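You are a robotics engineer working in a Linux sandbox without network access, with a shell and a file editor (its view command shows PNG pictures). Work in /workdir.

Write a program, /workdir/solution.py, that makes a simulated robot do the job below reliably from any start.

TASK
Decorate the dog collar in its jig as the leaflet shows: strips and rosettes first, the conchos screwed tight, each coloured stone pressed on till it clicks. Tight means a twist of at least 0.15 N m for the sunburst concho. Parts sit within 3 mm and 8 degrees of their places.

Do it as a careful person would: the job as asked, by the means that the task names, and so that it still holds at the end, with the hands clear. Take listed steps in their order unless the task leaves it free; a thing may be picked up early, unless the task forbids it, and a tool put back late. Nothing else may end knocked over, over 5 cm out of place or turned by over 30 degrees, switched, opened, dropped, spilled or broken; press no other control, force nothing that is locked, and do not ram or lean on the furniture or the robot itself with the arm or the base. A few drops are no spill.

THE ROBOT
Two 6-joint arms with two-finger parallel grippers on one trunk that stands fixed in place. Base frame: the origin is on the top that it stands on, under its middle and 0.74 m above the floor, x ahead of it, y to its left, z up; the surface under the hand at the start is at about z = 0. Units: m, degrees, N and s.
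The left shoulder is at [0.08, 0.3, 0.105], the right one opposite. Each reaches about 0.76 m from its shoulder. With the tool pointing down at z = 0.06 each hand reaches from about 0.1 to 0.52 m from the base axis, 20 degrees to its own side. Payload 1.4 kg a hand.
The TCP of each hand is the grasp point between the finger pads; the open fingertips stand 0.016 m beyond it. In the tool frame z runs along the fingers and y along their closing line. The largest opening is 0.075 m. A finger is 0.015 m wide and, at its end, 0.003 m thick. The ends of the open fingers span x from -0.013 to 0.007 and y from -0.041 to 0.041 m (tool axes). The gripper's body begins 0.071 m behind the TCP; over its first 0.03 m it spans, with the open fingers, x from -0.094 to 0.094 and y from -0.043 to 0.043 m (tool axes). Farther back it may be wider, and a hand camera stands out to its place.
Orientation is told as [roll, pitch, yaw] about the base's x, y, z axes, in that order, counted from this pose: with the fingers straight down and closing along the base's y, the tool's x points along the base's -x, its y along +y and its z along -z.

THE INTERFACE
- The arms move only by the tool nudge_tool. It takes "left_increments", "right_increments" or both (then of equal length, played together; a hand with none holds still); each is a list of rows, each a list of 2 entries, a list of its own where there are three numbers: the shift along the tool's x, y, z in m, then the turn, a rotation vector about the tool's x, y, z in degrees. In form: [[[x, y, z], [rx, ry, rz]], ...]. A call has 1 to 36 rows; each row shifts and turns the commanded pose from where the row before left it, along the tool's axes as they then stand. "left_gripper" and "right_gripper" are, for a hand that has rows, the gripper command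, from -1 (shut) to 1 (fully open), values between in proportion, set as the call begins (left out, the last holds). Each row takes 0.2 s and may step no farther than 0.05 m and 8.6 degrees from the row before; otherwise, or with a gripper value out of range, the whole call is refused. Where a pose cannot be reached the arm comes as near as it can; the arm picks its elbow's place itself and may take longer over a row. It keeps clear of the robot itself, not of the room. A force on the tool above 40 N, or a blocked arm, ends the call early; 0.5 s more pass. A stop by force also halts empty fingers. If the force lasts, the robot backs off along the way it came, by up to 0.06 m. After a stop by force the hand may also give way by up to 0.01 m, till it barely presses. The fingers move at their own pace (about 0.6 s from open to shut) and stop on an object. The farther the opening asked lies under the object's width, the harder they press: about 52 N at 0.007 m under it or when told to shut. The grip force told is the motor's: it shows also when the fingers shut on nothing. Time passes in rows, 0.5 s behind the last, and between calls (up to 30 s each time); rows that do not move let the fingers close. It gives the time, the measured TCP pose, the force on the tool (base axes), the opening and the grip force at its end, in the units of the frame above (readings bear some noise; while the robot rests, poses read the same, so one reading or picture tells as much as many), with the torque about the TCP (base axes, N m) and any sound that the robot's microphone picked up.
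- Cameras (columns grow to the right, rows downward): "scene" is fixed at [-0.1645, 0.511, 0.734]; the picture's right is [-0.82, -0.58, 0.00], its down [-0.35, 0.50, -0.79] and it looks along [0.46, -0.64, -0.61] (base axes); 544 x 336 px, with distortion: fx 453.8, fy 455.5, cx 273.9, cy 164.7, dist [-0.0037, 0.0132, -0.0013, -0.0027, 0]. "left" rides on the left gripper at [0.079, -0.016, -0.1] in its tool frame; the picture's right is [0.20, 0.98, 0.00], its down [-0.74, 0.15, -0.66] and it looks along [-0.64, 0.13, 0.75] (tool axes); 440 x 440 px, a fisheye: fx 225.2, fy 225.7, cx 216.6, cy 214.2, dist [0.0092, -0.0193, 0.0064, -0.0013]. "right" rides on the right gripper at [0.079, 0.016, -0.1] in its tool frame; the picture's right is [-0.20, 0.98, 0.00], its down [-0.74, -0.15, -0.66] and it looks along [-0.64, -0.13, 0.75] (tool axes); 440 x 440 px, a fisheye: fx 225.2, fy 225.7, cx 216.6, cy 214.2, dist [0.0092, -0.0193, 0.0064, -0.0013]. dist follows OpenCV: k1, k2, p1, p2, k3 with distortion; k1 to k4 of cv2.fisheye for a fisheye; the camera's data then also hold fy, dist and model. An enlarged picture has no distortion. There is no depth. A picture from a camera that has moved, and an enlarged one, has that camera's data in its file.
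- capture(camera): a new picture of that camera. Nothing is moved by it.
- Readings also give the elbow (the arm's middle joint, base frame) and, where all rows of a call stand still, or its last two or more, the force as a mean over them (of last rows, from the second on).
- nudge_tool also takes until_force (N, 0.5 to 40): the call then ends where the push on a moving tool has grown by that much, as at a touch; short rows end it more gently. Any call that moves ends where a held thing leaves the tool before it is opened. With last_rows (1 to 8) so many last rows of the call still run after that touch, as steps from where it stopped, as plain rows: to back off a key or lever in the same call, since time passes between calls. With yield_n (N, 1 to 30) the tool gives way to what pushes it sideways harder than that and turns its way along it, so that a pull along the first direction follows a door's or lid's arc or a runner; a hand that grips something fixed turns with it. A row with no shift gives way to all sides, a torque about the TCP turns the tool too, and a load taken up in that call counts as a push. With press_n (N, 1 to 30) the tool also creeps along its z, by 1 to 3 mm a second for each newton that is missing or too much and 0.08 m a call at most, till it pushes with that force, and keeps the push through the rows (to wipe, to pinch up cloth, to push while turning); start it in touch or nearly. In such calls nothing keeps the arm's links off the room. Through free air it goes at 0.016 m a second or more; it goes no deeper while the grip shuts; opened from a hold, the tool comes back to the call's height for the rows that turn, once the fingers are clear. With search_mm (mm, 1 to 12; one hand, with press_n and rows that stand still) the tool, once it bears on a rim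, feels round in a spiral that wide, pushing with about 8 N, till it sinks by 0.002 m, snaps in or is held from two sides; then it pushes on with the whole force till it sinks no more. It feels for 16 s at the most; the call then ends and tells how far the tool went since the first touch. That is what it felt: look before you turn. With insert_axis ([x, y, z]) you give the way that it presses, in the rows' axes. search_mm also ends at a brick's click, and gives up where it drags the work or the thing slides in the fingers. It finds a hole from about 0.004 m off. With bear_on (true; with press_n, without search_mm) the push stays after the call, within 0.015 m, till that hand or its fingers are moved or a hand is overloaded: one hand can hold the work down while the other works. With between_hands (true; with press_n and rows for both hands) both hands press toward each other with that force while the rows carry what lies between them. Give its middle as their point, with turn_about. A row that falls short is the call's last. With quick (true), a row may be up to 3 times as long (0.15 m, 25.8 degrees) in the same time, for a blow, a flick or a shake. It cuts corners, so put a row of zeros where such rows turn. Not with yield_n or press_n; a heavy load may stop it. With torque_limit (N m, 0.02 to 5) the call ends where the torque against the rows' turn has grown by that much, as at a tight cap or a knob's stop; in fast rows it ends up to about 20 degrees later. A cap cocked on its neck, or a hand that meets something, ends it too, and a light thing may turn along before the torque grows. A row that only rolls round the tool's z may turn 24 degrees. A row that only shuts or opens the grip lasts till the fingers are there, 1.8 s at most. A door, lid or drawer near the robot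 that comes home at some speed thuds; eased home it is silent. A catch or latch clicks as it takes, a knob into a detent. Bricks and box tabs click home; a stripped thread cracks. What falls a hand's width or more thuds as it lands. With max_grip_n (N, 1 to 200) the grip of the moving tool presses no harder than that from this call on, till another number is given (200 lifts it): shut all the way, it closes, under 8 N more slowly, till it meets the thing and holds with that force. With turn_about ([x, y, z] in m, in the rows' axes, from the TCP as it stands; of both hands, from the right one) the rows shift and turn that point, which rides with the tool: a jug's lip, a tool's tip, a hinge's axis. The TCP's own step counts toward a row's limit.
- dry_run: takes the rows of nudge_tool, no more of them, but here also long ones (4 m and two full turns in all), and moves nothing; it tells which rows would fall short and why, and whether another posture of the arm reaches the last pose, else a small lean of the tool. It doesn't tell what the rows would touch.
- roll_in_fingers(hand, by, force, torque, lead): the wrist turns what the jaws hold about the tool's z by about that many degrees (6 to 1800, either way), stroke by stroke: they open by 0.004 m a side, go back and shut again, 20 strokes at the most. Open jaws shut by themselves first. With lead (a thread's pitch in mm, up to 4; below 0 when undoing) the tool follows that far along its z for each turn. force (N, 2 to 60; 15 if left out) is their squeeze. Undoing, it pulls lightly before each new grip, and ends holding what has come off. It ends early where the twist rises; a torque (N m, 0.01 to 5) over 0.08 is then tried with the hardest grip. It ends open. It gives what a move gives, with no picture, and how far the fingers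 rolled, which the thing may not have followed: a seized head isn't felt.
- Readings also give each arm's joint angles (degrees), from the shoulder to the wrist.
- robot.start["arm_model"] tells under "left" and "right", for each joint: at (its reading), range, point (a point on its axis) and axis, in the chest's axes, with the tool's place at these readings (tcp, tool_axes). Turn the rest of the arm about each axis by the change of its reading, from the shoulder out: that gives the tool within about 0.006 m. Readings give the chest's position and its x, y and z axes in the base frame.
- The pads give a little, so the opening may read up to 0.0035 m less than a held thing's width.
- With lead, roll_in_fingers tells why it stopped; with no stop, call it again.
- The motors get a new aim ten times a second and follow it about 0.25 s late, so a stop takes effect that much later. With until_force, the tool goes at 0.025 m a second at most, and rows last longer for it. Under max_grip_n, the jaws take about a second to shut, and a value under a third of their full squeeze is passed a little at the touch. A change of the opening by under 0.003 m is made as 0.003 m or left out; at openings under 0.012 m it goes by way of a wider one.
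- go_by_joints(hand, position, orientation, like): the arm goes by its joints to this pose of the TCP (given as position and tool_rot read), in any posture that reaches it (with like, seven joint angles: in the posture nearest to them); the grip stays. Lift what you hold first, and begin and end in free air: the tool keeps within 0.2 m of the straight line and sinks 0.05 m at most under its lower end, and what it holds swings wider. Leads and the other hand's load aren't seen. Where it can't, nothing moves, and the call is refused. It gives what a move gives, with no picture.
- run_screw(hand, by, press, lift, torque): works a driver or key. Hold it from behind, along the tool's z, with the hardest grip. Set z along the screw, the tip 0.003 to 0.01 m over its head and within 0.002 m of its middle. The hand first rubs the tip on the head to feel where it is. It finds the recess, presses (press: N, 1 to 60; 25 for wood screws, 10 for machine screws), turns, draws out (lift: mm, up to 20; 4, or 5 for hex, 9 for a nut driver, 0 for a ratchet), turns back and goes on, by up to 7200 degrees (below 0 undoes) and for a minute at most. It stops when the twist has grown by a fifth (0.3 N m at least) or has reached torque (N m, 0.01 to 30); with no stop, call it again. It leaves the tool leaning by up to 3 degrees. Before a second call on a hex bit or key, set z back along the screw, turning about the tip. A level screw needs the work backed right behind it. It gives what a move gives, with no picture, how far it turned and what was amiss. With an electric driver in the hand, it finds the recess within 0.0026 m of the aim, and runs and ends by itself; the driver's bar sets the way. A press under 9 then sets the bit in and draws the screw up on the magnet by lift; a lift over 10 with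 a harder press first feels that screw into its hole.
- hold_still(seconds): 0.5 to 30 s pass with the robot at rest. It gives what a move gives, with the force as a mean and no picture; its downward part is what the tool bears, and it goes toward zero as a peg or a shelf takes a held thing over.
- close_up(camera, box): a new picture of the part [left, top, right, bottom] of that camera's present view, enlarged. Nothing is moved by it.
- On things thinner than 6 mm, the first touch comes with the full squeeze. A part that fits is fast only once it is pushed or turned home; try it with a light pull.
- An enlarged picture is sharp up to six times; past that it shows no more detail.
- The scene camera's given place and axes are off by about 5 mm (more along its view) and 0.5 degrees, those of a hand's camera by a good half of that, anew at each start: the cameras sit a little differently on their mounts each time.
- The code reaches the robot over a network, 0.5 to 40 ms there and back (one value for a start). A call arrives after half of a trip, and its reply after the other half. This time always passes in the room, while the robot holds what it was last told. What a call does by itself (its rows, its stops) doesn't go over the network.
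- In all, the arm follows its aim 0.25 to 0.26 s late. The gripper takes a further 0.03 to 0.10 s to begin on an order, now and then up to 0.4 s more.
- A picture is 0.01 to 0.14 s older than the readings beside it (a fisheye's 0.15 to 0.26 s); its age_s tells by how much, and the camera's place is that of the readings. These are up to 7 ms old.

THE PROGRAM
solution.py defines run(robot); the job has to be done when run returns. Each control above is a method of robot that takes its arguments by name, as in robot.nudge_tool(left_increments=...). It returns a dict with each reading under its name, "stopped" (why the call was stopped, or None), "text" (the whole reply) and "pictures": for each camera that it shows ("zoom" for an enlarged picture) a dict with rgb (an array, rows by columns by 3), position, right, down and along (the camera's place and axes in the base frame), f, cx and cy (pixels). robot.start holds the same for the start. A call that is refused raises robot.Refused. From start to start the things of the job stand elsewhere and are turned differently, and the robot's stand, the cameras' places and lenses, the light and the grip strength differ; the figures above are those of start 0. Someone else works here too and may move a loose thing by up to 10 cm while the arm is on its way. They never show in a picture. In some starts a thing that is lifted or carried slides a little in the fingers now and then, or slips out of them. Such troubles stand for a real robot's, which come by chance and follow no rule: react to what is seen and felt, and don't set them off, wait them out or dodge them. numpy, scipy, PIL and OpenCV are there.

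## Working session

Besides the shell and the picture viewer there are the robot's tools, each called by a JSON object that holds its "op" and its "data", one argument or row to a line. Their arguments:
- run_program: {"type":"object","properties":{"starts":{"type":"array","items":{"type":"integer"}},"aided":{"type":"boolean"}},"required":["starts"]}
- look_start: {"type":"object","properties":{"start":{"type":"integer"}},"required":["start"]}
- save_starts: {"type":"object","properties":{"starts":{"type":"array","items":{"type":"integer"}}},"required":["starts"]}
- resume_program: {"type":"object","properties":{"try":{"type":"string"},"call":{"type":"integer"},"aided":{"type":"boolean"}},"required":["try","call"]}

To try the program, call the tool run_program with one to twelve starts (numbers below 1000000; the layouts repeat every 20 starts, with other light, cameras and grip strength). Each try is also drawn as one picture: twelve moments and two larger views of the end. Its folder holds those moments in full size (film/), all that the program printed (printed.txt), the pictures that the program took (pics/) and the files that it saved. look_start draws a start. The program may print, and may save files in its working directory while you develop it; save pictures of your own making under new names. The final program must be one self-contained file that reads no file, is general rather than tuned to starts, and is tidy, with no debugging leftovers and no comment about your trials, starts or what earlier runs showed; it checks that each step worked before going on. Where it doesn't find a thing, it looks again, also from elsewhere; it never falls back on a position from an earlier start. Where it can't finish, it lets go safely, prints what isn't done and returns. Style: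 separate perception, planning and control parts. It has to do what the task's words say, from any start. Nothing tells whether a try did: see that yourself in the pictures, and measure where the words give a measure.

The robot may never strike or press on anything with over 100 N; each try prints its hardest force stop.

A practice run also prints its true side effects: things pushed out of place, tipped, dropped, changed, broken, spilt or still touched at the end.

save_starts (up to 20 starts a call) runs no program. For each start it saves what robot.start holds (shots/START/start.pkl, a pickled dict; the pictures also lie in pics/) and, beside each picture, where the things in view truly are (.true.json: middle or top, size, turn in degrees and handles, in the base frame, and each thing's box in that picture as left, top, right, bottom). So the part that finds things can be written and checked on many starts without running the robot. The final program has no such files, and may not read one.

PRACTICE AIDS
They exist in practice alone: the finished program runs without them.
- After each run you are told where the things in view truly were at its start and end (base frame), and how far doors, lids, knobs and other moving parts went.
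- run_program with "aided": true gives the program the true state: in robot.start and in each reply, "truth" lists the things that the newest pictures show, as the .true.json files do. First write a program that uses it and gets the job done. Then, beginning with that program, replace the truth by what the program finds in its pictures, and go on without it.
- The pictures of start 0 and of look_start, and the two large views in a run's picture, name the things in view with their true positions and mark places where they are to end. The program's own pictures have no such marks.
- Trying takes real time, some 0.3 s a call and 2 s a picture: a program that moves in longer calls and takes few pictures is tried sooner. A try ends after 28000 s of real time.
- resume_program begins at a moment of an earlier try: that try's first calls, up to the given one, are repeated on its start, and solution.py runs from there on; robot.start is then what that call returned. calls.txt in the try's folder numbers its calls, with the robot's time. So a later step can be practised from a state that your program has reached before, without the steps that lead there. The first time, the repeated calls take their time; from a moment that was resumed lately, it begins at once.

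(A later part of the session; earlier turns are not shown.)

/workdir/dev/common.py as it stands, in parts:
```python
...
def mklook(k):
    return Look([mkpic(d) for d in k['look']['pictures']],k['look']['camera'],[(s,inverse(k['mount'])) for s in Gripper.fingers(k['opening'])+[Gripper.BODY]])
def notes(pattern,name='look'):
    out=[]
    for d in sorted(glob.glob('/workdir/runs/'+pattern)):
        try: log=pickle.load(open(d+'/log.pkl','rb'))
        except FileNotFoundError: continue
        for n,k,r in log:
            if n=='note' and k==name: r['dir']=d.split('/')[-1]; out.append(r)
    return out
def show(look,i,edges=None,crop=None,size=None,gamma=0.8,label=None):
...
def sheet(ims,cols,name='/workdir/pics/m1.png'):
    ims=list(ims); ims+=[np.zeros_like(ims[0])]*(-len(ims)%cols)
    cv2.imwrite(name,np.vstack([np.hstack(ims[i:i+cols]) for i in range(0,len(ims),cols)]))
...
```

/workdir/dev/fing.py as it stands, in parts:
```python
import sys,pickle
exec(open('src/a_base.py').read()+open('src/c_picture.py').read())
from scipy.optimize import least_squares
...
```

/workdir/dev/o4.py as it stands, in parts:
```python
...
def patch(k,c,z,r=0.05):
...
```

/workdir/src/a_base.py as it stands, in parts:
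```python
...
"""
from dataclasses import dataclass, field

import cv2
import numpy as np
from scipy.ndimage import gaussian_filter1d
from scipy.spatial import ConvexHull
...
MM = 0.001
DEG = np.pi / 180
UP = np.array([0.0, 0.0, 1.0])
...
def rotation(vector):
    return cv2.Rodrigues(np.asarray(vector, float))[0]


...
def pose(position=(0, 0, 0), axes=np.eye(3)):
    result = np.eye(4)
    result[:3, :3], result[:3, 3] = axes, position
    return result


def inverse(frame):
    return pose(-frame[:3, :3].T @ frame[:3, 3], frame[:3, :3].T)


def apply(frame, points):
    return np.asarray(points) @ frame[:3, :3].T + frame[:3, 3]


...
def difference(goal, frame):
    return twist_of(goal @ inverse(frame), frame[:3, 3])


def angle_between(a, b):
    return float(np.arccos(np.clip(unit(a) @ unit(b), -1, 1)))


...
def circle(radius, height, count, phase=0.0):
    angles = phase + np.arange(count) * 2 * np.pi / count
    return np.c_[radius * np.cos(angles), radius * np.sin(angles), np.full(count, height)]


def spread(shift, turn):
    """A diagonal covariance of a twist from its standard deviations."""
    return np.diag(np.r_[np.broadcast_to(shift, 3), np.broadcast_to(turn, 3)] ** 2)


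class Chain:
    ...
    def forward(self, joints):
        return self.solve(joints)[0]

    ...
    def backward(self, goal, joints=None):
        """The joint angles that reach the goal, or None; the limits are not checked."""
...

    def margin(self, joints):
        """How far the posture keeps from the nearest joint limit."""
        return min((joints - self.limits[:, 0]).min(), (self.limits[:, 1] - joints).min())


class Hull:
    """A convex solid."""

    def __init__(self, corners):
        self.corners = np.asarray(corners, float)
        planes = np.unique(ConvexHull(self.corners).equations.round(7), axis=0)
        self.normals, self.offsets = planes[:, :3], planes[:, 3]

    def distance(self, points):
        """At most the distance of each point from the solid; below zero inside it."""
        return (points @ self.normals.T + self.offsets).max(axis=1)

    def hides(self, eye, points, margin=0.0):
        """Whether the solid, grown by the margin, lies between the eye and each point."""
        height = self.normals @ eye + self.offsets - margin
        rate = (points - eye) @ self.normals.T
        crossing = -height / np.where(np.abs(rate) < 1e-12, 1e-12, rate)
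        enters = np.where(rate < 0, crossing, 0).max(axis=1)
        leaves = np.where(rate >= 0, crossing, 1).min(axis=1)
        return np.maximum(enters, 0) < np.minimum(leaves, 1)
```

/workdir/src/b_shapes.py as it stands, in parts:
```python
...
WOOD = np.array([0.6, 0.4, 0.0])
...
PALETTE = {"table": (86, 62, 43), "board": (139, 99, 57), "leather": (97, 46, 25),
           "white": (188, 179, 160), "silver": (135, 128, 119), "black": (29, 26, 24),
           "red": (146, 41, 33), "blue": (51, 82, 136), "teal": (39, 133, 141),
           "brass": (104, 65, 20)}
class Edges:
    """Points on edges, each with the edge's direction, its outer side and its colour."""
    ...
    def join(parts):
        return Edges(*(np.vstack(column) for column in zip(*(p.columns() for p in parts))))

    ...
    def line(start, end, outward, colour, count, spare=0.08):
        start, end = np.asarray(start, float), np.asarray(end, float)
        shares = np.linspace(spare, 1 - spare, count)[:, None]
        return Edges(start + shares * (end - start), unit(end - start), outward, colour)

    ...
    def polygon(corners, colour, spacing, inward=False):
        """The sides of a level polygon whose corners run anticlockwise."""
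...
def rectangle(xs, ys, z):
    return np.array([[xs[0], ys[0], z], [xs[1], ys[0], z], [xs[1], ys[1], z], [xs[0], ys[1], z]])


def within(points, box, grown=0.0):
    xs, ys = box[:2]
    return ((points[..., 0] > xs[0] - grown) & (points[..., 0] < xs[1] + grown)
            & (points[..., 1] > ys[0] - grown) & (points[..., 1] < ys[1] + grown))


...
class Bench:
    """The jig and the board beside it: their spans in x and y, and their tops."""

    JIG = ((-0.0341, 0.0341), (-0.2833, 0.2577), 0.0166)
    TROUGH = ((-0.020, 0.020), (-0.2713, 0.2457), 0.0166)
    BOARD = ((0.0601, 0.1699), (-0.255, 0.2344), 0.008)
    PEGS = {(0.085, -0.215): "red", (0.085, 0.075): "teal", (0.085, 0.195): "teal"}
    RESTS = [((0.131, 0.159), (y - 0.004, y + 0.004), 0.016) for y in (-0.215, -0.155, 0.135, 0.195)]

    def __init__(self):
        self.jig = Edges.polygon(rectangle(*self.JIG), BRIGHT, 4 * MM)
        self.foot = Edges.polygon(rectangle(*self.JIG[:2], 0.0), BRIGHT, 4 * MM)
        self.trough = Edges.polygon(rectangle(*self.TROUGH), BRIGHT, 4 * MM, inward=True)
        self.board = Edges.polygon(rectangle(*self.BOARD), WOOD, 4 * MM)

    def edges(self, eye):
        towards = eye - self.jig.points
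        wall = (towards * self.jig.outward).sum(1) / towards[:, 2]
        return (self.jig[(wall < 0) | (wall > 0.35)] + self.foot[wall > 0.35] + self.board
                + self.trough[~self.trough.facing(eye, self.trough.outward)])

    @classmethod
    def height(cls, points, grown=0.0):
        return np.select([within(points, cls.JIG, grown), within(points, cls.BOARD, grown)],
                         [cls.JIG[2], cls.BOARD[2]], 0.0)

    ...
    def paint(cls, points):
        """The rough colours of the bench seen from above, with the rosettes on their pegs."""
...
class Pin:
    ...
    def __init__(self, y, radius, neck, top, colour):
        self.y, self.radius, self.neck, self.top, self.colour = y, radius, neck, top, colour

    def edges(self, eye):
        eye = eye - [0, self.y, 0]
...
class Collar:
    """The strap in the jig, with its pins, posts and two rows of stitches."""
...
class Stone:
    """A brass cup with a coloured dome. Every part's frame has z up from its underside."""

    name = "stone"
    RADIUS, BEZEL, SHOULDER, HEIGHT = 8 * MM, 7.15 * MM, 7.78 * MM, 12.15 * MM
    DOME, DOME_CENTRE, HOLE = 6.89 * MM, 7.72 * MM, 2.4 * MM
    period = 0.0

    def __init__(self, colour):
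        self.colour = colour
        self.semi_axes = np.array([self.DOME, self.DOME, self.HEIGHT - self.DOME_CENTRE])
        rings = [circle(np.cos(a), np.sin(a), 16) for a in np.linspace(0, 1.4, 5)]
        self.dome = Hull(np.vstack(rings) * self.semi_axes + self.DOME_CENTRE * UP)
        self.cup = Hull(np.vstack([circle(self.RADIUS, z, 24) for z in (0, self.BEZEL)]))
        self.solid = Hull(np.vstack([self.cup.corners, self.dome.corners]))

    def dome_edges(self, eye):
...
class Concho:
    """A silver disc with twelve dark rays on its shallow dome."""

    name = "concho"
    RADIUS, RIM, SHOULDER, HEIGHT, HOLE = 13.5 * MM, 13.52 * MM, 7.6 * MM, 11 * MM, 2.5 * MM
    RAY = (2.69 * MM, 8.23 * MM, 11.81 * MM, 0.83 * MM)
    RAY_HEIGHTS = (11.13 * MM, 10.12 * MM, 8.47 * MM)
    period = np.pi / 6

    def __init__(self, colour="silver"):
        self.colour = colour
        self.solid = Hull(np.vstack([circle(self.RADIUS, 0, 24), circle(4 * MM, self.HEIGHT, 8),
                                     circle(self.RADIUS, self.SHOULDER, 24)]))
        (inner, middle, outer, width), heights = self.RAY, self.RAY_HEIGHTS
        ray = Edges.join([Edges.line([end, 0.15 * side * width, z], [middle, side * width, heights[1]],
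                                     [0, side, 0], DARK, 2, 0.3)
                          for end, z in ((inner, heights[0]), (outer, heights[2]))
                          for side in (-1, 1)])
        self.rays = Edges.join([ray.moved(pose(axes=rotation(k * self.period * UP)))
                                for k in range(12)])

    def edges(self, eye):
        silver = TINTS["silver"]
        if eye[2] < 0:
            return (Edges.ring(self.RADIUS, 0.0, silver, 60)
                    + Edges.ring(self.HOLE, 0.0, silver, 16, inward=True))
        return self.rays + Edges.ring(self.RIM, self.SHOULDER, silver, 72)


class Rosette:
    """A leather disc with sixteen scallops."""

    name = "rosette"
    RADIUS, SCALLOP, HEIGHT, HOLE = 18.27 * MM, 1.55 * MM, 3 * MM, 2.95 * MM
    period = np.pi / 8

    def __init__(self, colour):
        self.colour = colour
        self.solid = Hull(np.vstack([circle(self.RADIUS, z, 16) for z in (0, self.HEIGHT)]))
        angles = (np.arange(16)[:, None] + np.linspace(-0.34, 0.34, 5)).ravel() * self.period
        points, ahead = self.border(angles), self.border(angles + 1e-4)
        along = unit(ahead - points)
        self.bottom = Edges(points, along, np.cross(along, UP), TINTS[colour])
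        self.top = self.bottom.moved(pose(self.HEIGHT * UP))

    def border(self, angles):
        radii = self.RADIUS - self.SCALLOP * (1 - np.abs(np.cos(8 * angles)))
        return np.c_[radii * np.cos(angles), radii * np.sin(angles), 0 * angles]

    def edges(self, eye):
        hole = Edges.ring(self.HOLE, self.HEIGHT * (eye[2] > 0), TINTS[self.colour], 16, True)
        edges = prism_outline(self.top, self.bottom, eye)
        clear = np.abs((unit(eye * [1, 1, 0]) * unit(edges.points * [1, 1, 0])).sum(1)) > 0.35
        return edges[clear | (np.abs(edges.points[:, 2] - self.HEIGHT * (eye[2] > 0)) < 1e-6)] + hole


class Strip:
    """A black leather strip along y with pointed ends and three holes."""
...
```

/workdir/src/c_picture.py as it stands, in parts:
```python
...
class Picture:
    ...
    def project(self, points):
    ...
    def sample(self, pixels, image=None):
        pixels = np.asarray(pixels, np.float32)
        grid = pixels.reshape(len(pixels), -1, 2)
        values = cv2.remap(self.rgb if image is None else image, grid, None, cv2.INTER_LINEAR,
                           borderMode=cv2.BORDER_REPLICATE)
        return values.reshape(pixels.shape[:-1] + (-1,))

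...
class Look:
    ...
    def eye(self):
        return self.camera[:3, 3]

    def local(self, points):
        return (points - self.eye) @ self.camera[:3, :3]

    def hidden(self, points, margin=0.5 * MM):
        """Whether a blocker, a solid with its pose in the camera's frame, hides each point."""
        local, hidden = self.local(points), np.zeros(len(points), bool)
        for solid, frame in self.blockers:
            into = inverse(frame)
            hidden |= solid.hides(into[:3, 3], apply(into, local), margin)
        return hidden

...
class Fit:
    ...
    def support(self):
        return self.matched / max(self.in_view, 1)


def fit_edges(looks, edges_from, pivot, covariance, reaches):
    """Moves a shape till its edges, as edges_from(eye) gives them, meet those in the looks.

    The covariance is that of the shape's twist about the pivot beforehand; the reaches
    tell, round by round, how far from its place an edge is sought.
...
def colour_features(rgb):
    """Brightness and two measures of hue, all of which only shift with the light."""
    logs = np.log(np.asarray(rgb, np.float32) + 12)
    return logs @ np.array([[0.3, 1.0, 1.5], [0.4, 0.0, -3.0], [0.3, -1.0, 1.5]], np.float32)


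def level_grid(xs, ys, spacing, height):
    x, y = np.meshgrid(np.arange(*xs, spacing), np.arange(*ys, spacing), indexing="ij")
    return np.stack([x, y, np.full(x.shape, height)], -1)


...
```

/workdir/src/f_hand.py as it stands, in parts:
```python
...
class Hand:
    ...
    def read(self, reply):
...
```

View /workdir/pics/m1.png

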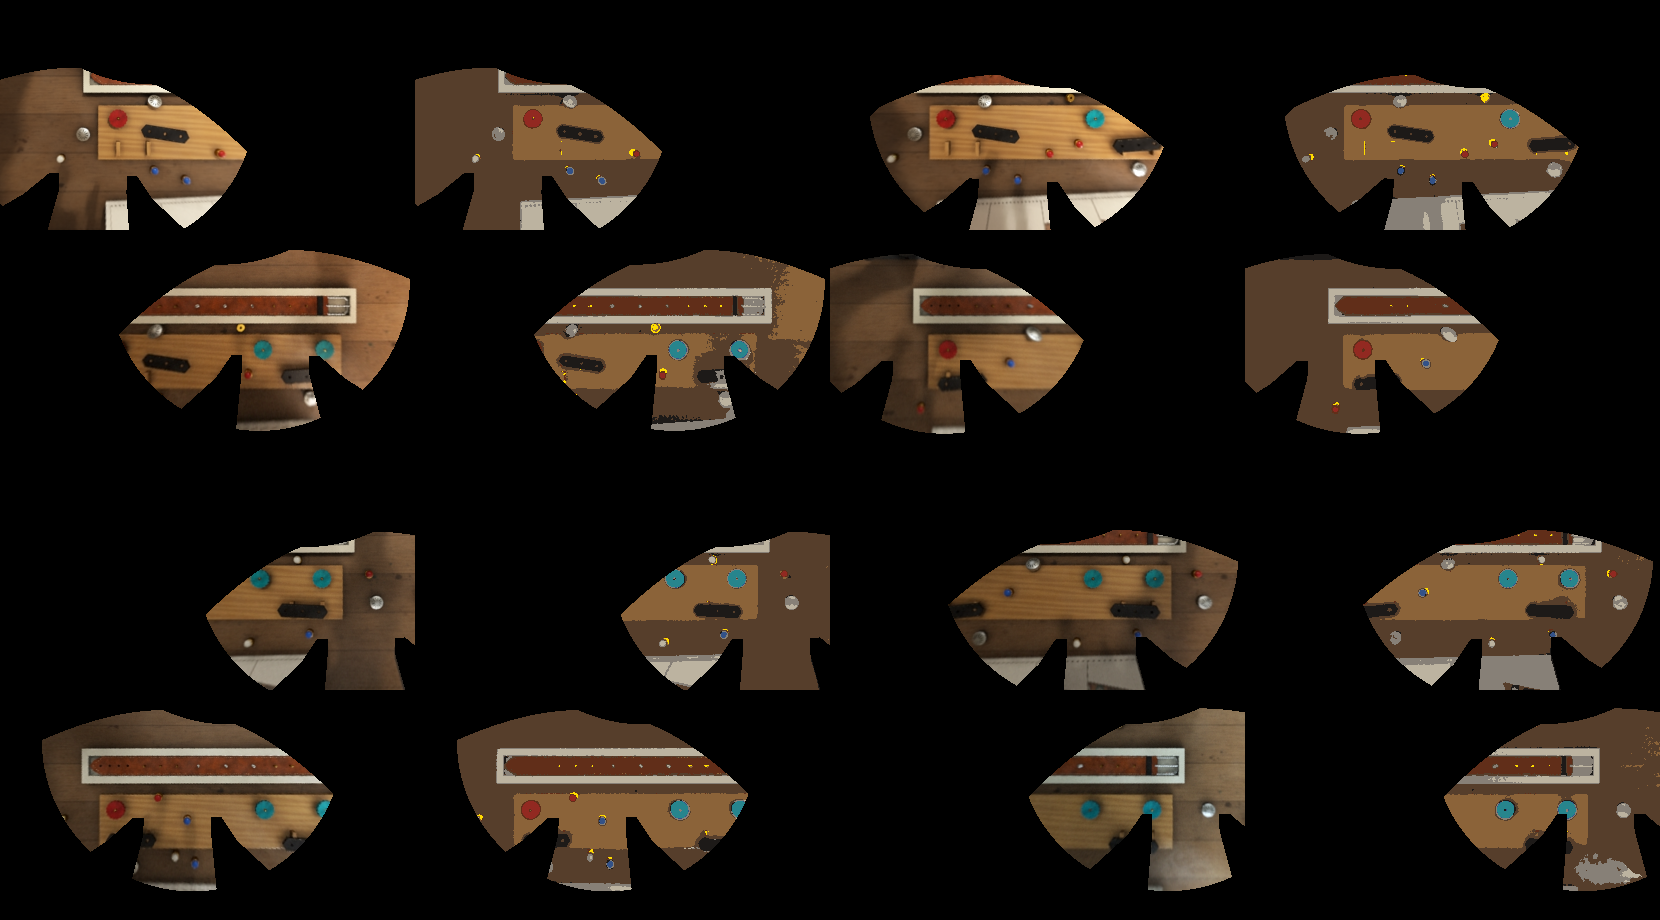

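```bash
cd /workdir && python3 - <<'EOF'
import re
a=open('src/a_base.py').read()
a=a.replace('''    def margin(self, joints):
        """How far the posture keeps from the nearest joint limit."""
        return min((joints - self.limits[:, 0]).min(), (self.limits[:, 1] - joints).min())
''','''    def margin(self, joints):
        """How far the posture keeps from the nearest joint limit."""
        return min((joints - self.limits[:, 0]).min(), (self.limits[:, 1] - joints).min())

    def ramp(self, start, end, stride=0.03, turn=6 * DEG):
        """Postures from one to another, with the tool's place on a straight line."""
        first, last = self.forward(start), self.forward(end)
        shift = last[:3, 3] - first[:3, 3]
        count = int(max(np.linalg.norm(shift) / stride, np.abs(end - start).max() / turn,
                        np.linalg.norm(difference(last, first)[3:]) / turn)) + 1
        postures = []
        for share in np.arange(1, count + 1) / count:
            between = start + share * (end - start)
            frame = self.forward(between)
            frame[:3, 3] = first[:3, 3] + share * shift
            straight = self.backward(frame, between)
            fits = straight is not None and self.margin(straight) > 0
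            postures.append(straight if fits else between)
        return postures
''')
a=a.replace('''        self.normals, self.offsets = planes[:, :3], planes[:, 3]

''','''        self.normals, self.offsets = planes[:, :3], planes[:, 3]

    @staticmethod
    def box(xs, ys, top, bottom=-0.02):
        return Hull([[x, y, z] for x in xs for y in ys for z in (bottom, top)])

    @property
    def top(self):
        return self.corners[:, 2].max()

    def moved(self, frame):
        hull = copy(self)
        hull.corners, hull.normals = apply(frame, self.corners), self.normals @ frame[:3, :3].T
        hull.offsets = self.offsets - hull.normals @ frame[:3, 3]
        return hull

''')
a=a.replace("from dataclasses import dataclass, field\n","from copy import copy\nfrom dataclasses import dataclass, field\nfrom itertools import combinations, product\n")
open('src/a_base.py','w').write(a)

b=open('src/b_shapes.py').read()
b=b.replace('''        self.board = Edges.polygon(rectangle(*self.BOARD), WOOD, 4 * MM)
''','''        self.board = Edges.polygon(rectangle(*self.BOARD), WOOD, 4 * MM)
        (xs, ys, top), (inner_xs, inner_ys, _) = self.JIG, self.TROUGH
        boxes = [self.BOARD, *self.RESTS, (inner_xs, inner_ys, Collar.TOP)]
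        boxes += [(span, ys, top) for span in zip(xs, inner_xs)]
        boxes += [(xs, span, top) for span in zip(ys, inner_ys)]
        peg = Hull(np.vstack([circle(7 * MM, z, 12) for z in (-0.02, 16 * MM)]))
        peg_pin = Hull(np.vstack([circle(2 * MM, z, 8) for z in (0, 21.5 * MM)]))
        pegs = [pose([x, y, 0]) for x, y in self.PEGS]
        self.floors = [Hull.box(*box) for box in boxes] + [peg.moved(at) for at in pegs]
        self.spikes = [peg_pin.moved(at) for at in pegs] + [Hull.box(*self.BUCKLE)]
''')
b=b.replace('''    PEGS = {(0.085''','''    BUCKLE = ((-0.020, 0.020), (0.185, 0.2457), 0.021)
    PEGS = {(0.085''')
b=b.replace('''        self.y, self.radius, self.neck, self.top, self.colour = y, radius, neck, top, colour
''','''        self.y, self.radius, self.neck, self.top, self.colour = y, radius, neck, top, colour
        self.solid = Hull(np.vstack([circle(radius, z, 8) for z in (0, top)]) + [0, y, 0])
''')
b=b.replace('''
    def edges(self, eye):
        return Edges.join([self.stitches] + [pin.edges(eye) for pin in self.pins])
''','''
    def pin_edges(self, eye):
        return Edges.join([pin.edges(eye) for pin in self.pins])
''')
b=b.replace('''    period = 0.0

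''','''    SPAN, period = RADIUS, 0.0

''').replace('''    period = np.pi / 6
''','''    SPAN, period = RADIUS, np.pi / 6
''').replace('''    period = np.pi / 8
''','''    SPAN, period = RADIUS, np.pi / 8
''').replace('''    period = np.pi

''','''    SPAN, period = POINT, np.pi

''')
b=b.replace('''    """A brass cup with a coloured dome. Every part's frame has z up from its underside."""
''','''    """A brass cup with a coloured dome.

    Every part's frame has z up from its underside. RADIUS is half the width that the
    fingers grip, SPAN half the length, and period the turn after which it looks the same.
    """
''')
b+='''

@dataclass(eq=False)
class Seat:
    """The place of one part on the collar: over the pin at y, with its underside at height."""

    shape: object
    y: float
    height: float
    base: object = None

    @property
    def entry(self):
        """The height of the top of the pin or post."""
        return (Collar.POST if self.y in Collar.POSTS else Collar.PIN)[2]

    def __str__(self):
        return f"the {self.shape.colour} {self.shape.name} {self.y / MM:+.0f} mm from the middle"


def leaflet_steps():
    """The seats in the leaflet's order: strips, rosettes, conchos, then the stones."""
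    upper = Collar.TOP + 2.8 * MM
    strips = {side: Seat(Strip(), side * 0.128, Collar.TOP) for side in (1, -1)}
    rosettes = [Seat(Rosette(colour), y, Collar.TOP)
                for y, colour in zip(Collar.POSTS[::-1], ("teal", "red", "teal"))]
    conchos = [Seat(Concho(), rosette.y, upper, rosette) for rosette in rosettes]
    stones = [Seat(Stone(colour), y, upper, strips[np.sign(y)]) for y, colour
              in zip(Collar.PINS[::-1], ("blue", "red", "white", "white", "red", "blue"))]
    return [*strips.values(), *rosettes, *conchos, *stones]
'''
open('src/b_shapes.py','w').write(b)
EOF
cat > src/d_parts.py <<'EOF'


# --------------------------------------------------------------------------------------
# Finding the parts
# --------------------------------------------------------------------------------------

@dataclass(eq=False)
class Part:
    """A part and its pose; misses counts the grasps at it that failed."""

    shape: object
    frame: np.ndarray
    misses: list = field(default_factory=list)

    @property
    def middle(self):
        return apply(self.frame, self.shape.HEIGHT / 2 * UP)

    @property
    def tilt(self):
        return angle_between(self.frame[:3, 2], UP)

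    @property
    def solid(self):
        return self.shape.solid.moved(self.frame)

    @property
    def close_up(self):
        """The ball that an enlarged picture of the part has to show."""
        return self.middle, self.shape.SPAN + 12 * MM


def name_colours(features, names):
    """For each pixel's features, the index of the nearest of these colours of the palette."""
    palette = colour_features([PALETTE[name] for name in names])
    return np.linalg.norm((features[..., None, :] - palette) * [0.45, 1, 0.6], axis=-1).argmin(-1)


class TopView:
    """The wide picture of a look laid flat on the table, with each cell's colour named."""

    SPACING, LEVEL, RANGE = 2 * MM, 12 * MM, 0.34
    GRID = level_grid((-0.15, 0.32), (-0.45, 0.37), SPACING, LEVEL)
    # For each kind of part: its colours, half the width and length of the patch that they
    # fill, how far beyond it the ground shows again, and the least score.
    PATCHES = {"strip": (["black"], 10 * MM, 40 * MM, 7 * MM, 0.45),
               "rosette": (["red", "teal"], 15 * MM, 15 * MM, 7 * MM, 0.55),
               "concho": (["silver", "white"], 11 * MM, 11 * MM, 6 * MM, 0.55),
               "stone": (["red", "blue", "white", "silver", "brass"], 6 * MM, 6 * MM, 6 * MM, 0.35)}

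    def __init__(self, look):
        self.look, picture = look, look.pictures[0]
        self.shown = self.shows(self.GRID)
        view = colour_features(picture.sample(picture.project(look.local(self.GRID))))
        view -= np.median((view - colour_features(Bench.paint(self.GRID)))[self.shown], axis=0)
        self.colours = np.array(list(PALETTE))[name_colours(view, PALETTE)]
        on_jig = (within(self.GRID, Bench.JIG, 4 * MM) & ~within(self.GRID, Bench.TROUGH, -3 * MM)
                  | within(self.GRID, Bench.BUCKLE, 4 * MM))
        self.free = ~(on_jig & np.isin(self.colours, ["white", "silver", "black"]))

    def shows(self, points):
        look, picture = self.look, self.look.pictures[0]
        shown = (picture.shows(picture.project(look.local(points)))
                 & (np.linalg.norm(points - look.eye, axis=-1) < self.RANGE))
        shown[shown] = ~look.hidden(points[shown], 3 * MM)
        return shown

    def cover(self, part):
        """Leaves out the cells that show a known part."""
        near = np.linalg.norm(self.GRID - part.middle, axis=-1) < part.shape.SPAN + 0.04
        self.free[near] &= ~part.solid.hides(self.look.eye, self.GRID[near] * 2 - self.look.eye,
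                                             2 * MM)

    def outline(self, width, length, yaw):
        """The distance of each cell from a rounded bar in the middle of a small grid."""
        size = length + 14 * MM
        cells = level_grid((-size, size + MM), (-size, size + MM), self.SPACING, 0)
        cells = np.abs(cells @ rotation(yaw * UP))
        return np.hypot(cells[..., 0], np.maximum(cells[..., 1] - (length - width), 0)) - width

    def blobs(self):
        """The patches that could be parts, the largest kind first: kind, place and yaw."""
        def mean(mask, kernel):
            return cv2.filter2D(mask.astype(np.float32), -1, kernel / np.float32(kernel.sum()),
                                borderType=cv2.BORDER_CONSTANT)

        found = []
        for kind, (colours, width, length, gap, least) in self.PATCHES.items():
            coloured = np.isin(self.colours, colours) & self.shown & self.free
            yaws, scores = np.arange(-90, 90, 10) * DEG if length > width else [0.0], []
            for yaw in yaws:
                outline = self.outline(width, length, yaw)
                inside, around = outline < 0.1 * MM, np.abs(outline - gap - 2 * MM) < 2 * MM
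                scores.append((mean(coloured, inside) - 1.5 * mean(coloured, around))
                              * (mean(self.shown, inside) > 0.9))
            score, best = np.max(scores, axis=0), np.argmax(scores, axis=0)
            while score.max() > least:
                at = np.unravel_index(score.argmax(), score.shape)
                found.append((kind, self.GRID[at], yaws[best[at]]))
                offset = np.abs((self.GRID - self.GRID[at]) @ rotation(yaws[best[at]] * UP))
                distance = np.hypot(offset[..., 0], np.maximum(offset[..., 1] - length + width, 0))
                score[distance < 2 * width + 2 * MM] = 0
                self.free &= distance > width + 5 * MM
        return found


def fit_part(look, part, covariance, reaches):
    """The part as the look shows it, sought from its given pose, and the fit."""
    into = inverse(part.frame)
    fit = fit_edges([look], lambda eye: part.shape.edges(apply(into, eye)).moved(part.frame),
                    part.middle, covariance, np.array(reaches) * MM)
    return Part(part.shape, fit.motion @ part.frame), fit


def best_fit(look, parts, covariance, reaches):
    return max((fit_part(look, part, covariance, reaches) for part in parts),
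               key=lambda found: found[1].score)


def turned_copies(part):
    """The part at the turns from which a fit finds its rays or scallops."""
    if part.shape.name not in ("concho", "rosette"):
        return [part]
    return [Part(part.shape, part.frame @ pose(axes=rotation(share * part.shape.period * UP)))
            for share in (0, -1 / 3, 1 / 3)]


def colour_at(look, points, names):
    """Which of the named colours the sharpest picture shows at these points; the last if none."""
    picture = look.pictures[-1]
    features = colour_features(picture.sample(picture.project(look.local(points))))
    seen = np.array(list(PALETTE))[name_colours(features, PALETTE)]
    best = max(names[:-1], key=lambda name: (seen == name).sum())
    return best if (seen == best).mean() > 0.12 else names[-1]


def identify(look, kind, place, yaw):
    """The part of that kind near the place, however it lies, and its fit."""
    disc = place + np.vstack([circle(radius * MM, 0, 3 * radius) for radius in range(1, 8)])
    shape = {"strip": Strip, "concho": Concho,
             "rosette": lambda: Rosette(colour_at(look, disc, ("red", "teal"))),
             "stone": lambda: Stone(colour_at(look, disc, ("red", "blue", "white")))}[kind]()

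    def starts(tilts, shifts):
        turns = [rotation(tilt * DEG * axis) @ rotation(yaw * UP)
                 for tilt, count in tilts for axis in circle(1.0, 0.0, count)]
        return [turned for turn, shift in product(turns, shifts) for turned in turned_copies(
            Part(shape, pose(place + shift, turn) @ pose(-shape.HEIGHT / 2 * UP)))]

    if kind == "strip":
        shifts = np.outer([0, -5 * MM, 5 * MM, -11 * MM, 11 * MM], rotation(yaw * UP)[:, 1])
        rounds = [starts([(0, 1)], shifts[:3]), starts([(0, 1), (8, 4)], shifts)]
    else:
        tilts = {"stone": [(35, 6), (90, 10), (145, 6), (180, 1)], "rosette": [(20, 4)],
                 "concho": [(30, 6), (90, 8), (150, 4), (180, 1)]}[kind]
        rounds = [starts([(0, 1)], [np.zeros(3)]),
                  starts([(0, 1)], circle(3 * MM, 0, 4)) + starts(tilts, [np.zeros(3)])]
    doubt, found = spread(4 * MM, [8 * DEG, 8 * DEG, 12 * DEG]), []
    for parts in rounds:
        found.append(best_fit(look, parts, doubt, (5, 3.5, 2.5, 1.5, 1, 0.6, 0.4)))
        if found[-1][1].support > 0.8:
            break
    return max(found, key=lambda tried: tried[1].score)
EOF
python3 - <<'EOF'
c=open('/workdir/src/c_picture.py').read()
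c=c.replace('''        return self.matched / max(self.in_view, 1)
''','''        return self.matched / max(self.in_view, 1)

    @property
    def score(self):
        """The support, with less credit to a shape of which little is in view."""
        return self.matched / (self.in_view + 20)
''')
open('/workdir/src/c_picture.py','w').write(c)
EOF
cat > dev/d4.py <<'EOF'
exec(open('/workdir/dev/common.py').read())
KINDS={'stone stud':'stone','sunburst concho':'concho','leather rosette':'rosette','leather overlay strip':'strip'}
from collections import Counter
false=[]; errs={}; T=[]
for d in sorted(glob.glob('/workdir/runs/01[67]*')):
    N=notes(d.split('/')[-1]); truth={}
    for k in N:
        for t in k['truth']:
            if t['name'] in KINDS: truth[tuple(np.round(t['centre'],3))]=t
    org=N[0]['org']; TT=[(KINDS[t['name']],np.array(t['centre'])-org,t) for t in truth.values()]; hits=Counter(); wrong=[]
    for k in N:
        l=mklook(k); t0=time.time(); B=TopView(l).blobs(); T.append(time.time()-t0)
        for kind,p,yaw in B:
            def dist(c): q=l.eye+(c-l.eye)*(0.012-l.eye[2])/(c[2]-l.eye[2]); return np.linalg.norm(q-p)
            i=min(range(len(TT)),key=lambda i:dist(TT[i][1])); e=dist(TT[i][1])
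            if e<(0.02 if kind=='strip' else 0.009) and TT[i][0]==kind: hits[i]+=1; errs.setdefault(kind,[]).append(e/MM)
            else: false.append((l,kind,p,TT[i][0] if e<0.02 else '-',d[-2:]))
    print(d[-2:],len(TT),[hits[i] for i in range(len(TT))],[(TT[i][0],TT[i][1]) for i in range(len(TT)) if not hits[i]])
print(np.mean(T),len(false),{k:np.percentile(v,[50,90,100]) for k,v in errs.items()})
sheet([show(l,0,crop=(p,0.035),size=120,label=f'{n} {k[:5]} {w[:5]}') for l,k,p,w,n in false[:84]],14)
EOF
python3 dev/d4.py
```

```text
40 14 [3, 2, 6, 4, 4, 2, 2, 6, 3, 3, 5, 3, 4, 4] []
41 14 [2, 2, 6, 4, 4, 3, 1, 2, 6, 5, 2, 4, 1, 4] []
42 14 [5, 2, 6, 4, 4, 3, 4, 6, 4, 4, 3, 2, 1, 3] []
43 14 [2, 2, 6, 4, 4, 4, 2, 4, 2, 5, 5, 2, 5, 3] []
44 14 [2, 6, 6, 4, 4, 4, 2, 1, 5, 3, 3, 4, 3, 1] []
45 14 [2, 2, 6, 4, 4, 5, 4, 3, 6, 2, 0, 5, 3, 2] [('stone', array([ 0.22, -0.02,  0.01]))]
46 14 [2, 5, 6, 4, 4, 2, 5, 3, 3, 2, 5, 2, 5, 3] []
47 14 [2, 6, 6, 4, 4, 5, 2, 3, 2, 4, 3, 4, 5, 3] []
48 14 [2, 2, 6, 4, 4, 1, 1, 2, 2, 3, 6, 3, 4, 5] []
49 14 [4, 4, 6, 4, 4, 5, 3, 5, 2, 6, 2, 2, 2, 6] []
50 14 [2, 5, 6, 4, 4, 4, 5, 1, 3, 3, 2, 0, 2, 3] [('stone', array([ 0.22, -0.02,  0.01]))]
51 14 [2, 2, 6, 4, 4, 5, 2, 5, 2, 2, 2, 6, 3, 4] []
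52 14 [4, 5, 6, 4, 4, 4, 5, 6, 4, 3, 2, 3, 3, 2] []
53 14 [3, 2, 6, 4, 4, 2, 2, 5, 2, 3, 2, 5, 1, 6] []
54 14 [2, 6, 6, 4, 4, 2, 2, 1, 5, 3, 4, 2, 2, 2] []
55 14 [2, 2, 6, 4, 4, 4, 6, 2, 4, 2, 3, 3, 2, 2] []
56 14 [3, 2, 6, 4, 4, 3, 2, 4, 2, 3, 3, 2, 2, 3] []
57 14 [2, 5, 6, 4, 4, 3, 3, 2, 3, 2, 2, 4, 5, 3] []
58 14 [2, 2, 6, 4, 4, 2, 6, 2, 3, 1, 6, 5, 3, 3] []
59 14 [2, 4, 6, 4, 4, 3, 1, 6, 1, 4, 3, 1, 3, 3] []
0.43578952848911284 682 {'strip': array([ 1.34,  9.27, 19.39]), 'rosette': array([1.04, 1.54, 6.39]), 'concho': array([2.48, 4.18, 7.92]), 'stone': array([2.22, 4.45, 8.59])}
```

View /workdir/pics/m1.png

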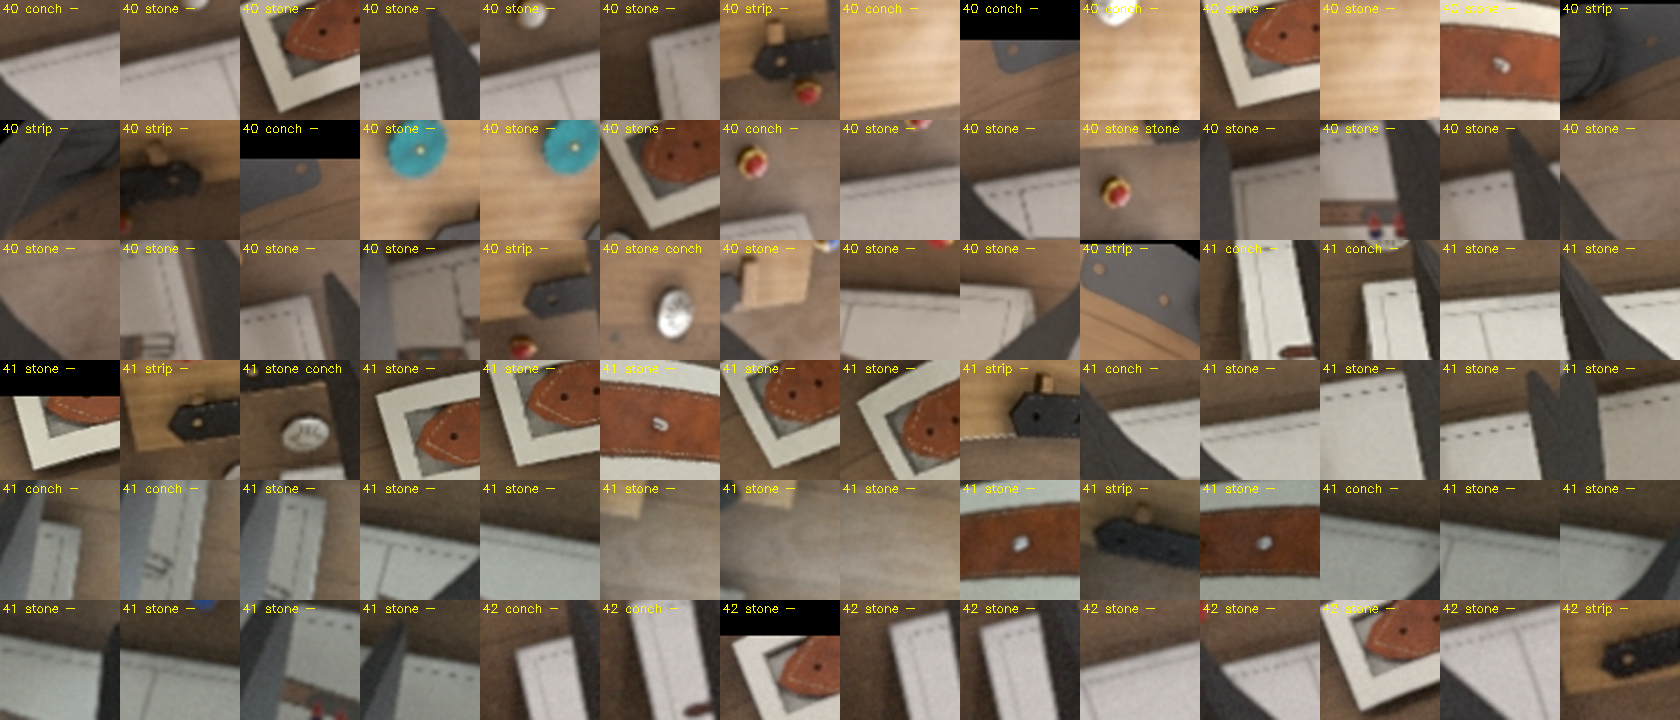

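```bash
cd /workdir && python3 - <<'EOF'
d=open('src/d_parts.py').read()
i=d.index('class TopView:'); j=d.index('def fit_part')
d=d[:i]+'''class TopView:
    """The wide picture of a look laid flat on the table, with each cell's colour named."""

    SPACING, LEVEL, RANGE = 2 * MM, 12 * MM, 0.34
    GRID = level_grid((-0.15, 0.32), (-0.45, 0.37), SPACING, LEVEL)
    GROUND = colour_features(Bench.paint(GRID))
    # For each kind of part: its colours, half the width and length of the patch that they
    # fill, and the least score of such a patch.
    PATCHES = {"strip": (["black"], 10 * MM, 40 * MM, 0.45),
               "rosette": (["red", "teal"], 15 * MM, 15 * MM, 0.55),
               "concho": (["silver", "white"], 11 * MM, 11 * MM, 0.5),
               "stone": (["red", "blue", "white", "silver", "brass"], 6 * MM, 6 * MM, 0.3)}

    def __init__(self, look):
        self.look, picture = look, look.pictures[0]
        self.shown = self.shows(self.GRID)
        view = colour_features(picture.sample(picture.project(look.local(self.GRID))))
        view -= np.median((view - self.GROUND)[self.shown], axis=0)
        self.colours = np.array(list(PALETTE))[name_colours(view, PALETTE)]
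        self.free = self.shown & ~(np.isin(self.colours, ["white", "silver", "black"])
                                   & self.fittings())
        self.free &= ~np.isin(self.colours, ["white", "silver"]) | self.stands_out(view)

    def shows(self, points):
        look, picture = self.look, self.look.pictures[0]
        shown = (picture.shows(picture.project(look.local(points)))
                 & (np.linalg.norm(points - look.eye, axis=-1) < self.RANGE))
        shown[shown] = ~look.hidden(points[shown], 3 * MM)
        return shown

    def fittings(self):
        """The cells that show the jig's rim, the buckle or a post."""
        strap = (Bench.TROUGH[0], (-0.24, Bench.BUCKLE[1][0]))
        posts = [self.look.eye + (top - self.look.eye) * (self.LEVEL - self.look.eye[2])
                 / (top[2] - self.look.eye[2]) for top in np.array([[0, y, 0.02] for y in Collar.POSTS])]
        at_post = [np.linalg.norm(self.GRID - post, axis=-1) < 7 * MM for post in posts]
        return (within(self.GRID, Bench.JIG, 4 * MM) & ~within(self.GRID, strap, -3 * MM)
                | np.any(at_post, axis=0))

    def stands_out(self, view):
        """The cells that are brighter than the ground about them, as a glare is not."""
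        excess = np.clip(128 + 40 * (view - self.GROUND)[..., 0], 0, 255).astype(np.uint8)
        nearest = distance_transform_edt(~self.shown, return_distances=False, return_indices=True)
        ground = cv2.medianBlur(excess[tuple(nearest)], 25)
        return (excess > ground + 8.0) | within(self.GRID, Bench.BOARD, 4 * MM)

    def cover(self, part):
        """Leaves out the cells that show a known part."""
        near = np.linalg.norm(self.GRID - part.middle, axis=-1) < part.shape.SPAN + 0.04
        self.free[near] &= ~part.solid.hides(self.look.eye, 2 * self.GRID[near] - self.look.eye,
                                             2 * MM)

    def blobs(self):
        """The patches that could be parts, the largest kind first: kind, place and yaw."""
        def mean(mask, kernel):
            return cv2.filter2D(mask.astype(np.float32), -1, kernel / np.float32(kernel.sum()),
                                borderType=cv2.BORDER_CONSTANT)

        def from_line(offsets, half, yaw):
            offsets = np.abs(offsets @ rotation(yaw * UP))
            return np.hypot(offsets[..., 0], np.maximum(offsets[..., 1] - half, 0))

        found = []
        for kind, (colours, width, length, least) in self.PATCHES.items():
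            coloured = np.isin(self.colours, colours) & self.free
            span = (-length - 14 * MM, length + 15 * MM)
            cells, scores = level_grid(span, span, self.SPACING, 0), []
            yaws = np.arange(-90, 90, 10) * DEG if length > width else [0.0]
            for yaw in yaws:
                outside = from_line(cells, length - width, yaw) - width
                inside, around = outside < 0.1 * MM, np.abs(outside - 8.5 * MM) < 2 * MM
                clutter = mean(coloured, around) / np.maximum(mean(self.shown, around), 0.1)
                scores.append((mean(coloured, inside) - 1.5 * clutter)
                              * (mean(self.shown, inside) > 0.9))
            score, best = np.max(scores, axis=0), np.argmax(scores, axis=0)
            while score.max() > least:
                at = np.unravel_index(score.argmax(), score.shape)
                place, yaw = self.GRID[at], yaws[best[at]]
                found.append((kind, place, yaw))
                score[from_line(self.GRID - place, 2 * (length - width), yaw) < 2.3 * width] = 0
                self.free &= from_line(self.GRID - place, length - width, yaw) > width + 5 * MM
        return found


'''+d[j:]
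open('src/d_parts.py','w').write(d)
a=open('src/a_base.py').read()
a=a.replace("from scipy.ndimage import gaussian_filter1d","from scipy.ndimage import distance_transform_edt, gaussian_filter1d")
open('src/a_base.py','w').write(a)
EOF
python3 dev/d4.py
```

```text
40 14 [3, 2, 6, 4, 4, 2, 2, 6, 3, 3, 4, 3, 4, 4] []
41 14 [3, 2, 6, 4, 4, 3, 1, 2, 6, 5, 2, 4, 1, 4] []
42 14 [5, 2, 6, 4, 4, 3, 4, 6, 4, 4, 3, 2, 1, 3] []
43 14 [2, 2, 6, 4, 4, 4, 2, 4, 2, 5, 5, 2, 5, 3] []
44 14 [2, 6, 6, 4, 4, 4, 2, 1, 5, 3, 2, 4, 3, 1] []
45 14 [2, 2, 6, 4, 4, 5, 4, 3, 6, 2, 0, 5, 3, 2] [('stone', array([ 0.22, -0.02,  0.01]))]
46 14 [2, 5, 6, 4, 4, 2, 5, 3, 3, 2, 5, 2, 5, 3] []
47 14 [2, 6, 6, 4, 4, 5, 2, 3, 2, 4, 3, 4, 5, 3] []
48 14 [2, 2, 6, 4, 4, 1, 1, 2, 2, 3, 6, 3, 4, 5] []
49 14 [4, 4, 6, 4, 4, 5, 3, 5, 2, 6, 2, 2, 2, 6] []
50 14 [2, 5, 6, 4, 4, 4, 5, 1, 3, 3, 2, 0, 2, 4] [('stone', array([ 0.22, -0.02,  0.01]))]
51 14 [2, 2, 6, 4, 4, 5, 2, 5, 2, 2, 2, 6, 3, 4] []
52 14 [4, 5, 6, 4, 4, 4, 5, 6, 4, 3, 2, 4, 3, 2] []
53 14 [3, 2, 6, 4, 4, 2, 2, 5, 2, 4, 2, 5, 1, 6] []
54 14 [2, 6, 6, 4, 4, 2, 2, 1, 5, 3, 4, 2, 3, 1] []
55 14 [2, 2, 6, 4, 4, 4, 6, 2, 4, 2, 3, 3, 2, 2] []
56 14 [3, 2, 6, 4, 4, 3, 2, 4, 2, 3, 3, 2, 2, 3] []
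57 14 [2, 5, 6, 4, 4, 3, 3, 2, 3, 2, 2, 2, 5, 3] []
58 14 [2, 2, 6, 4, 4, 2, 6, 2, 3, 1, 6, 5, 3, 3] []
59 14 [2, 4, 6, 4, 4, 3, 1, 6, 1, 4, 3, 1, 3, 3] []
0.7288010135293007 361 {'strip': array([ 1.31, 10.55, 19.49]), 'rosette': array([1.03, 1.53, 6.39]), 'concho': array([2.57, 5.05, 7.92]), 'stone': array([2.36, 4.46, 8.83])}
```

View /workdir/pics/m1.png

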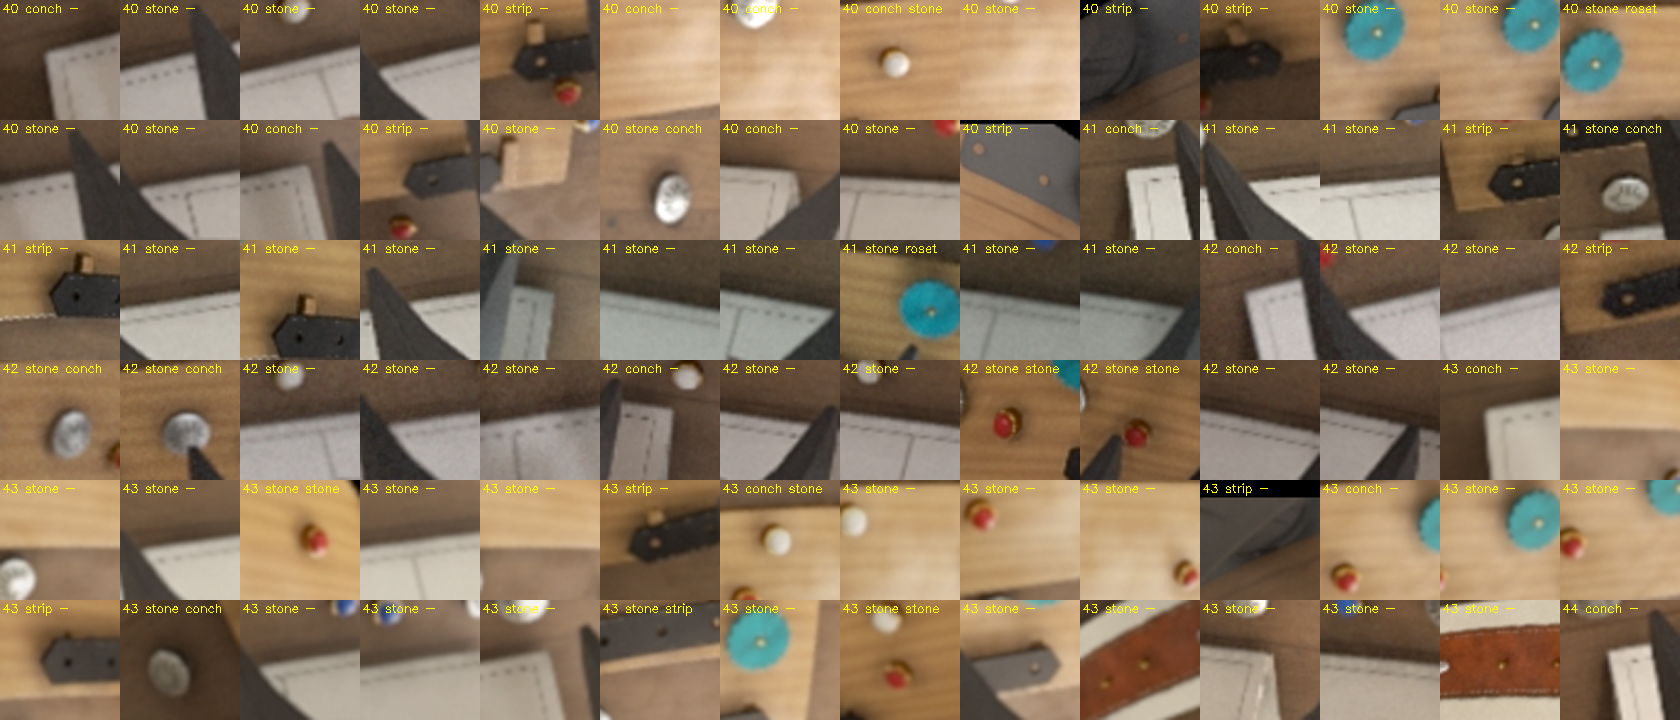

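```bash
cd /workdir && python3 - <<'EOF'
d=open('src/d_parts.py').read()
d=d.replace('''        self.free = self.shown & ~(np.isin(self.colours, ["white", "silver", "black"])
                                   & self.fittings())
        self.free &= ~np.isin(self.colours, ["white", "silver"]) | self.stands_out(view)
''','''        pale = np.isin(self.colours, ["white", "silver"]) & self.shown
        self.free = self.shown & ~((pale | (self.colours == "black")) & self.fittings())
        self.free &= ~(pale & self.sheets(pale))
        self.free &= ~(pale | (self.colours == "brass")) | self.stands_out(view)
''')
i=d.index('    def stands_out'); j=d.index('    def cover')
d=d[:i]+'''    def sheets(self, pale):
        """The pale areas that are too wide for a part: the leaflet, or a glare."""
        share = cv2.blur((pale | ~self.shown).astype(np.float32), (19, 19))
        return cv2.dilate(((share > 0.8) & pale).astype(np.uint8), np.ones((25, 25))) > 0

    def stands_out(self, view):
        """The cells that differ from the ground about them more than shade and glare do."""
        excess = np.clip(128 + 40 * (view - self.GROUND), 0, 255).astype(np.uint8)
        nearest = distance_transform_edt(~self.shown, return_distances=False, return_indices=True)
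        ground = cv2.medianBlur(excess[tuple(nearest)], 25)
        return np.linalg.norm((excess / 40 - ground / 40) * [0.7, 1, 0.7], axis=-1) > 0.3

'''+d[j:]
open('src/d_parts.py','w').write(d)
EOF
python3 dev/d4.py | tail -21 | cut -c1-150
cat > dev/d5.py <<'EOF'
exec(open('/workdir/dev/common.py').read())
ims=[]
for run in ('016_start45','017_start50'):
  for k in notes(run):
    l=mklook(k); p=np.array([0.217,-0.016,0.008]); v=TopView(l); i=np.unravel_index(np.linalg.norm(v.GRID-p,axis=-1).argmin(),v.shown.shape)
    if v.shown[i[0]-8:i[0]+8,i[1]-8:i[1]+8].any():
        s=np.s_[i[0]-20:i[0]+20,i[1]-20:i[1]+20]; P=dict(PALETTE,brass=(255,220,0))
        c=np.array([[P[n] for n in r] for r in v.colours[s]],np.uint8)*v.free[s][...,None]
        ims+=[show(l,0,crop=(p,0.04),size=160),cv2.resize(c[:,:,::-1],(160,160),interpolation=0)]
sheet(ims,8,'/workdir/pics/m2.png')
EOF
python3 dev/d5.py
```

```text
40 14 [3, 2, 6, 4, 4, 2, 2, 5, 3, 3, 5, 3, 4, 4] []
41 14 [3, 2, 6, 4, 4, 3, 1, 2, 6, 5, 2, 4, 1, 4] []
42 14 [5, 2, 6, 4, 4, 2, 3, 6, 4, 4, 3, 2, 1, 3] []
43 14 [2, 2, 6, 4, 4, 3, 2, 3, 2, 5, 6, 1, 5, 3] []
44 14 [2, 6, 6, 4, 4, 3, 2, 1, 5, 3, 3, 4, 3, 1] []
45 14 [2, 2, 6, 4, 4, 5, 4, 3, 6, 2, 0, 5, 3, 2] [('stone', array([ 0.22, -0.02,  0.01]))]
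46 14 [2, 5, 6, 4, 4, 2, 5, 3, 3, 2, 5, 2, 5, 3] []
47 14 [2, 6, 6, 4, 4, 5, 2, 3, 2, 4, 3, 4, 5, 3] []
48 14 [2, 2, 6, 4, 4, 1, 1, 2, 2, 3, 6, 3, 4, 5] []
49 14 [4, 4, 6, 4, 4, 4, 2, 4, 2, 6, 2, 2, 2, 6] []
50 14 [2, 5, 6, 4, 4, 4, 5, 2, 3, 3, 2, 0, 2, 4] [('stone', array([ 0.22, -0.02,  0.01]))]
51 14 [2, 2, 6, 4, 4, 5, 2, 4, 2, 2, 2, 6, 3, 4] []
52 14 [4, 5, 6, 4, 4, 4, 5, 6, 4, 3, 2, 4, 3, 2] []
53 14 [3, 2, 6, 4, 4, 2, 2, 5, 2, 4, 2, 5, 1, 6] []
54 14 [2, 6, 6, 4, 4, 2, 2, 1, 5, 3, 4, 2, 3, 2] []
55 14 [2, 2, 6, 4, 4, 3, 6, 2, 4, 2, 3, 3, 2, 2] []
56 14 [3, 2, 6, 4, 4, 2, 1, 4, 2, 3, 3, 2, 2, 3] []
57 14 [2, 5, 6, 4, 4, 2, 3, 2, 3, 2, 2, 4, 5, 3] []
58 14 [2, 2, 6, 4, 4, 2, 6, 2, 3, 1, 6, 5, 3, 3] []
59 14 [2, 4, 6, 4, 4, 3, 1, 6, 1, 4, 3, 1, 3, 3] []
0.7578396424651146 112 {'strip': array([ 1.31, 10.55, 19.49]), 'rosette': array([1.03, 1.53, 6.39]), 'concho': array([2.18, 4.04, 8.81]), 'stone': arr
```

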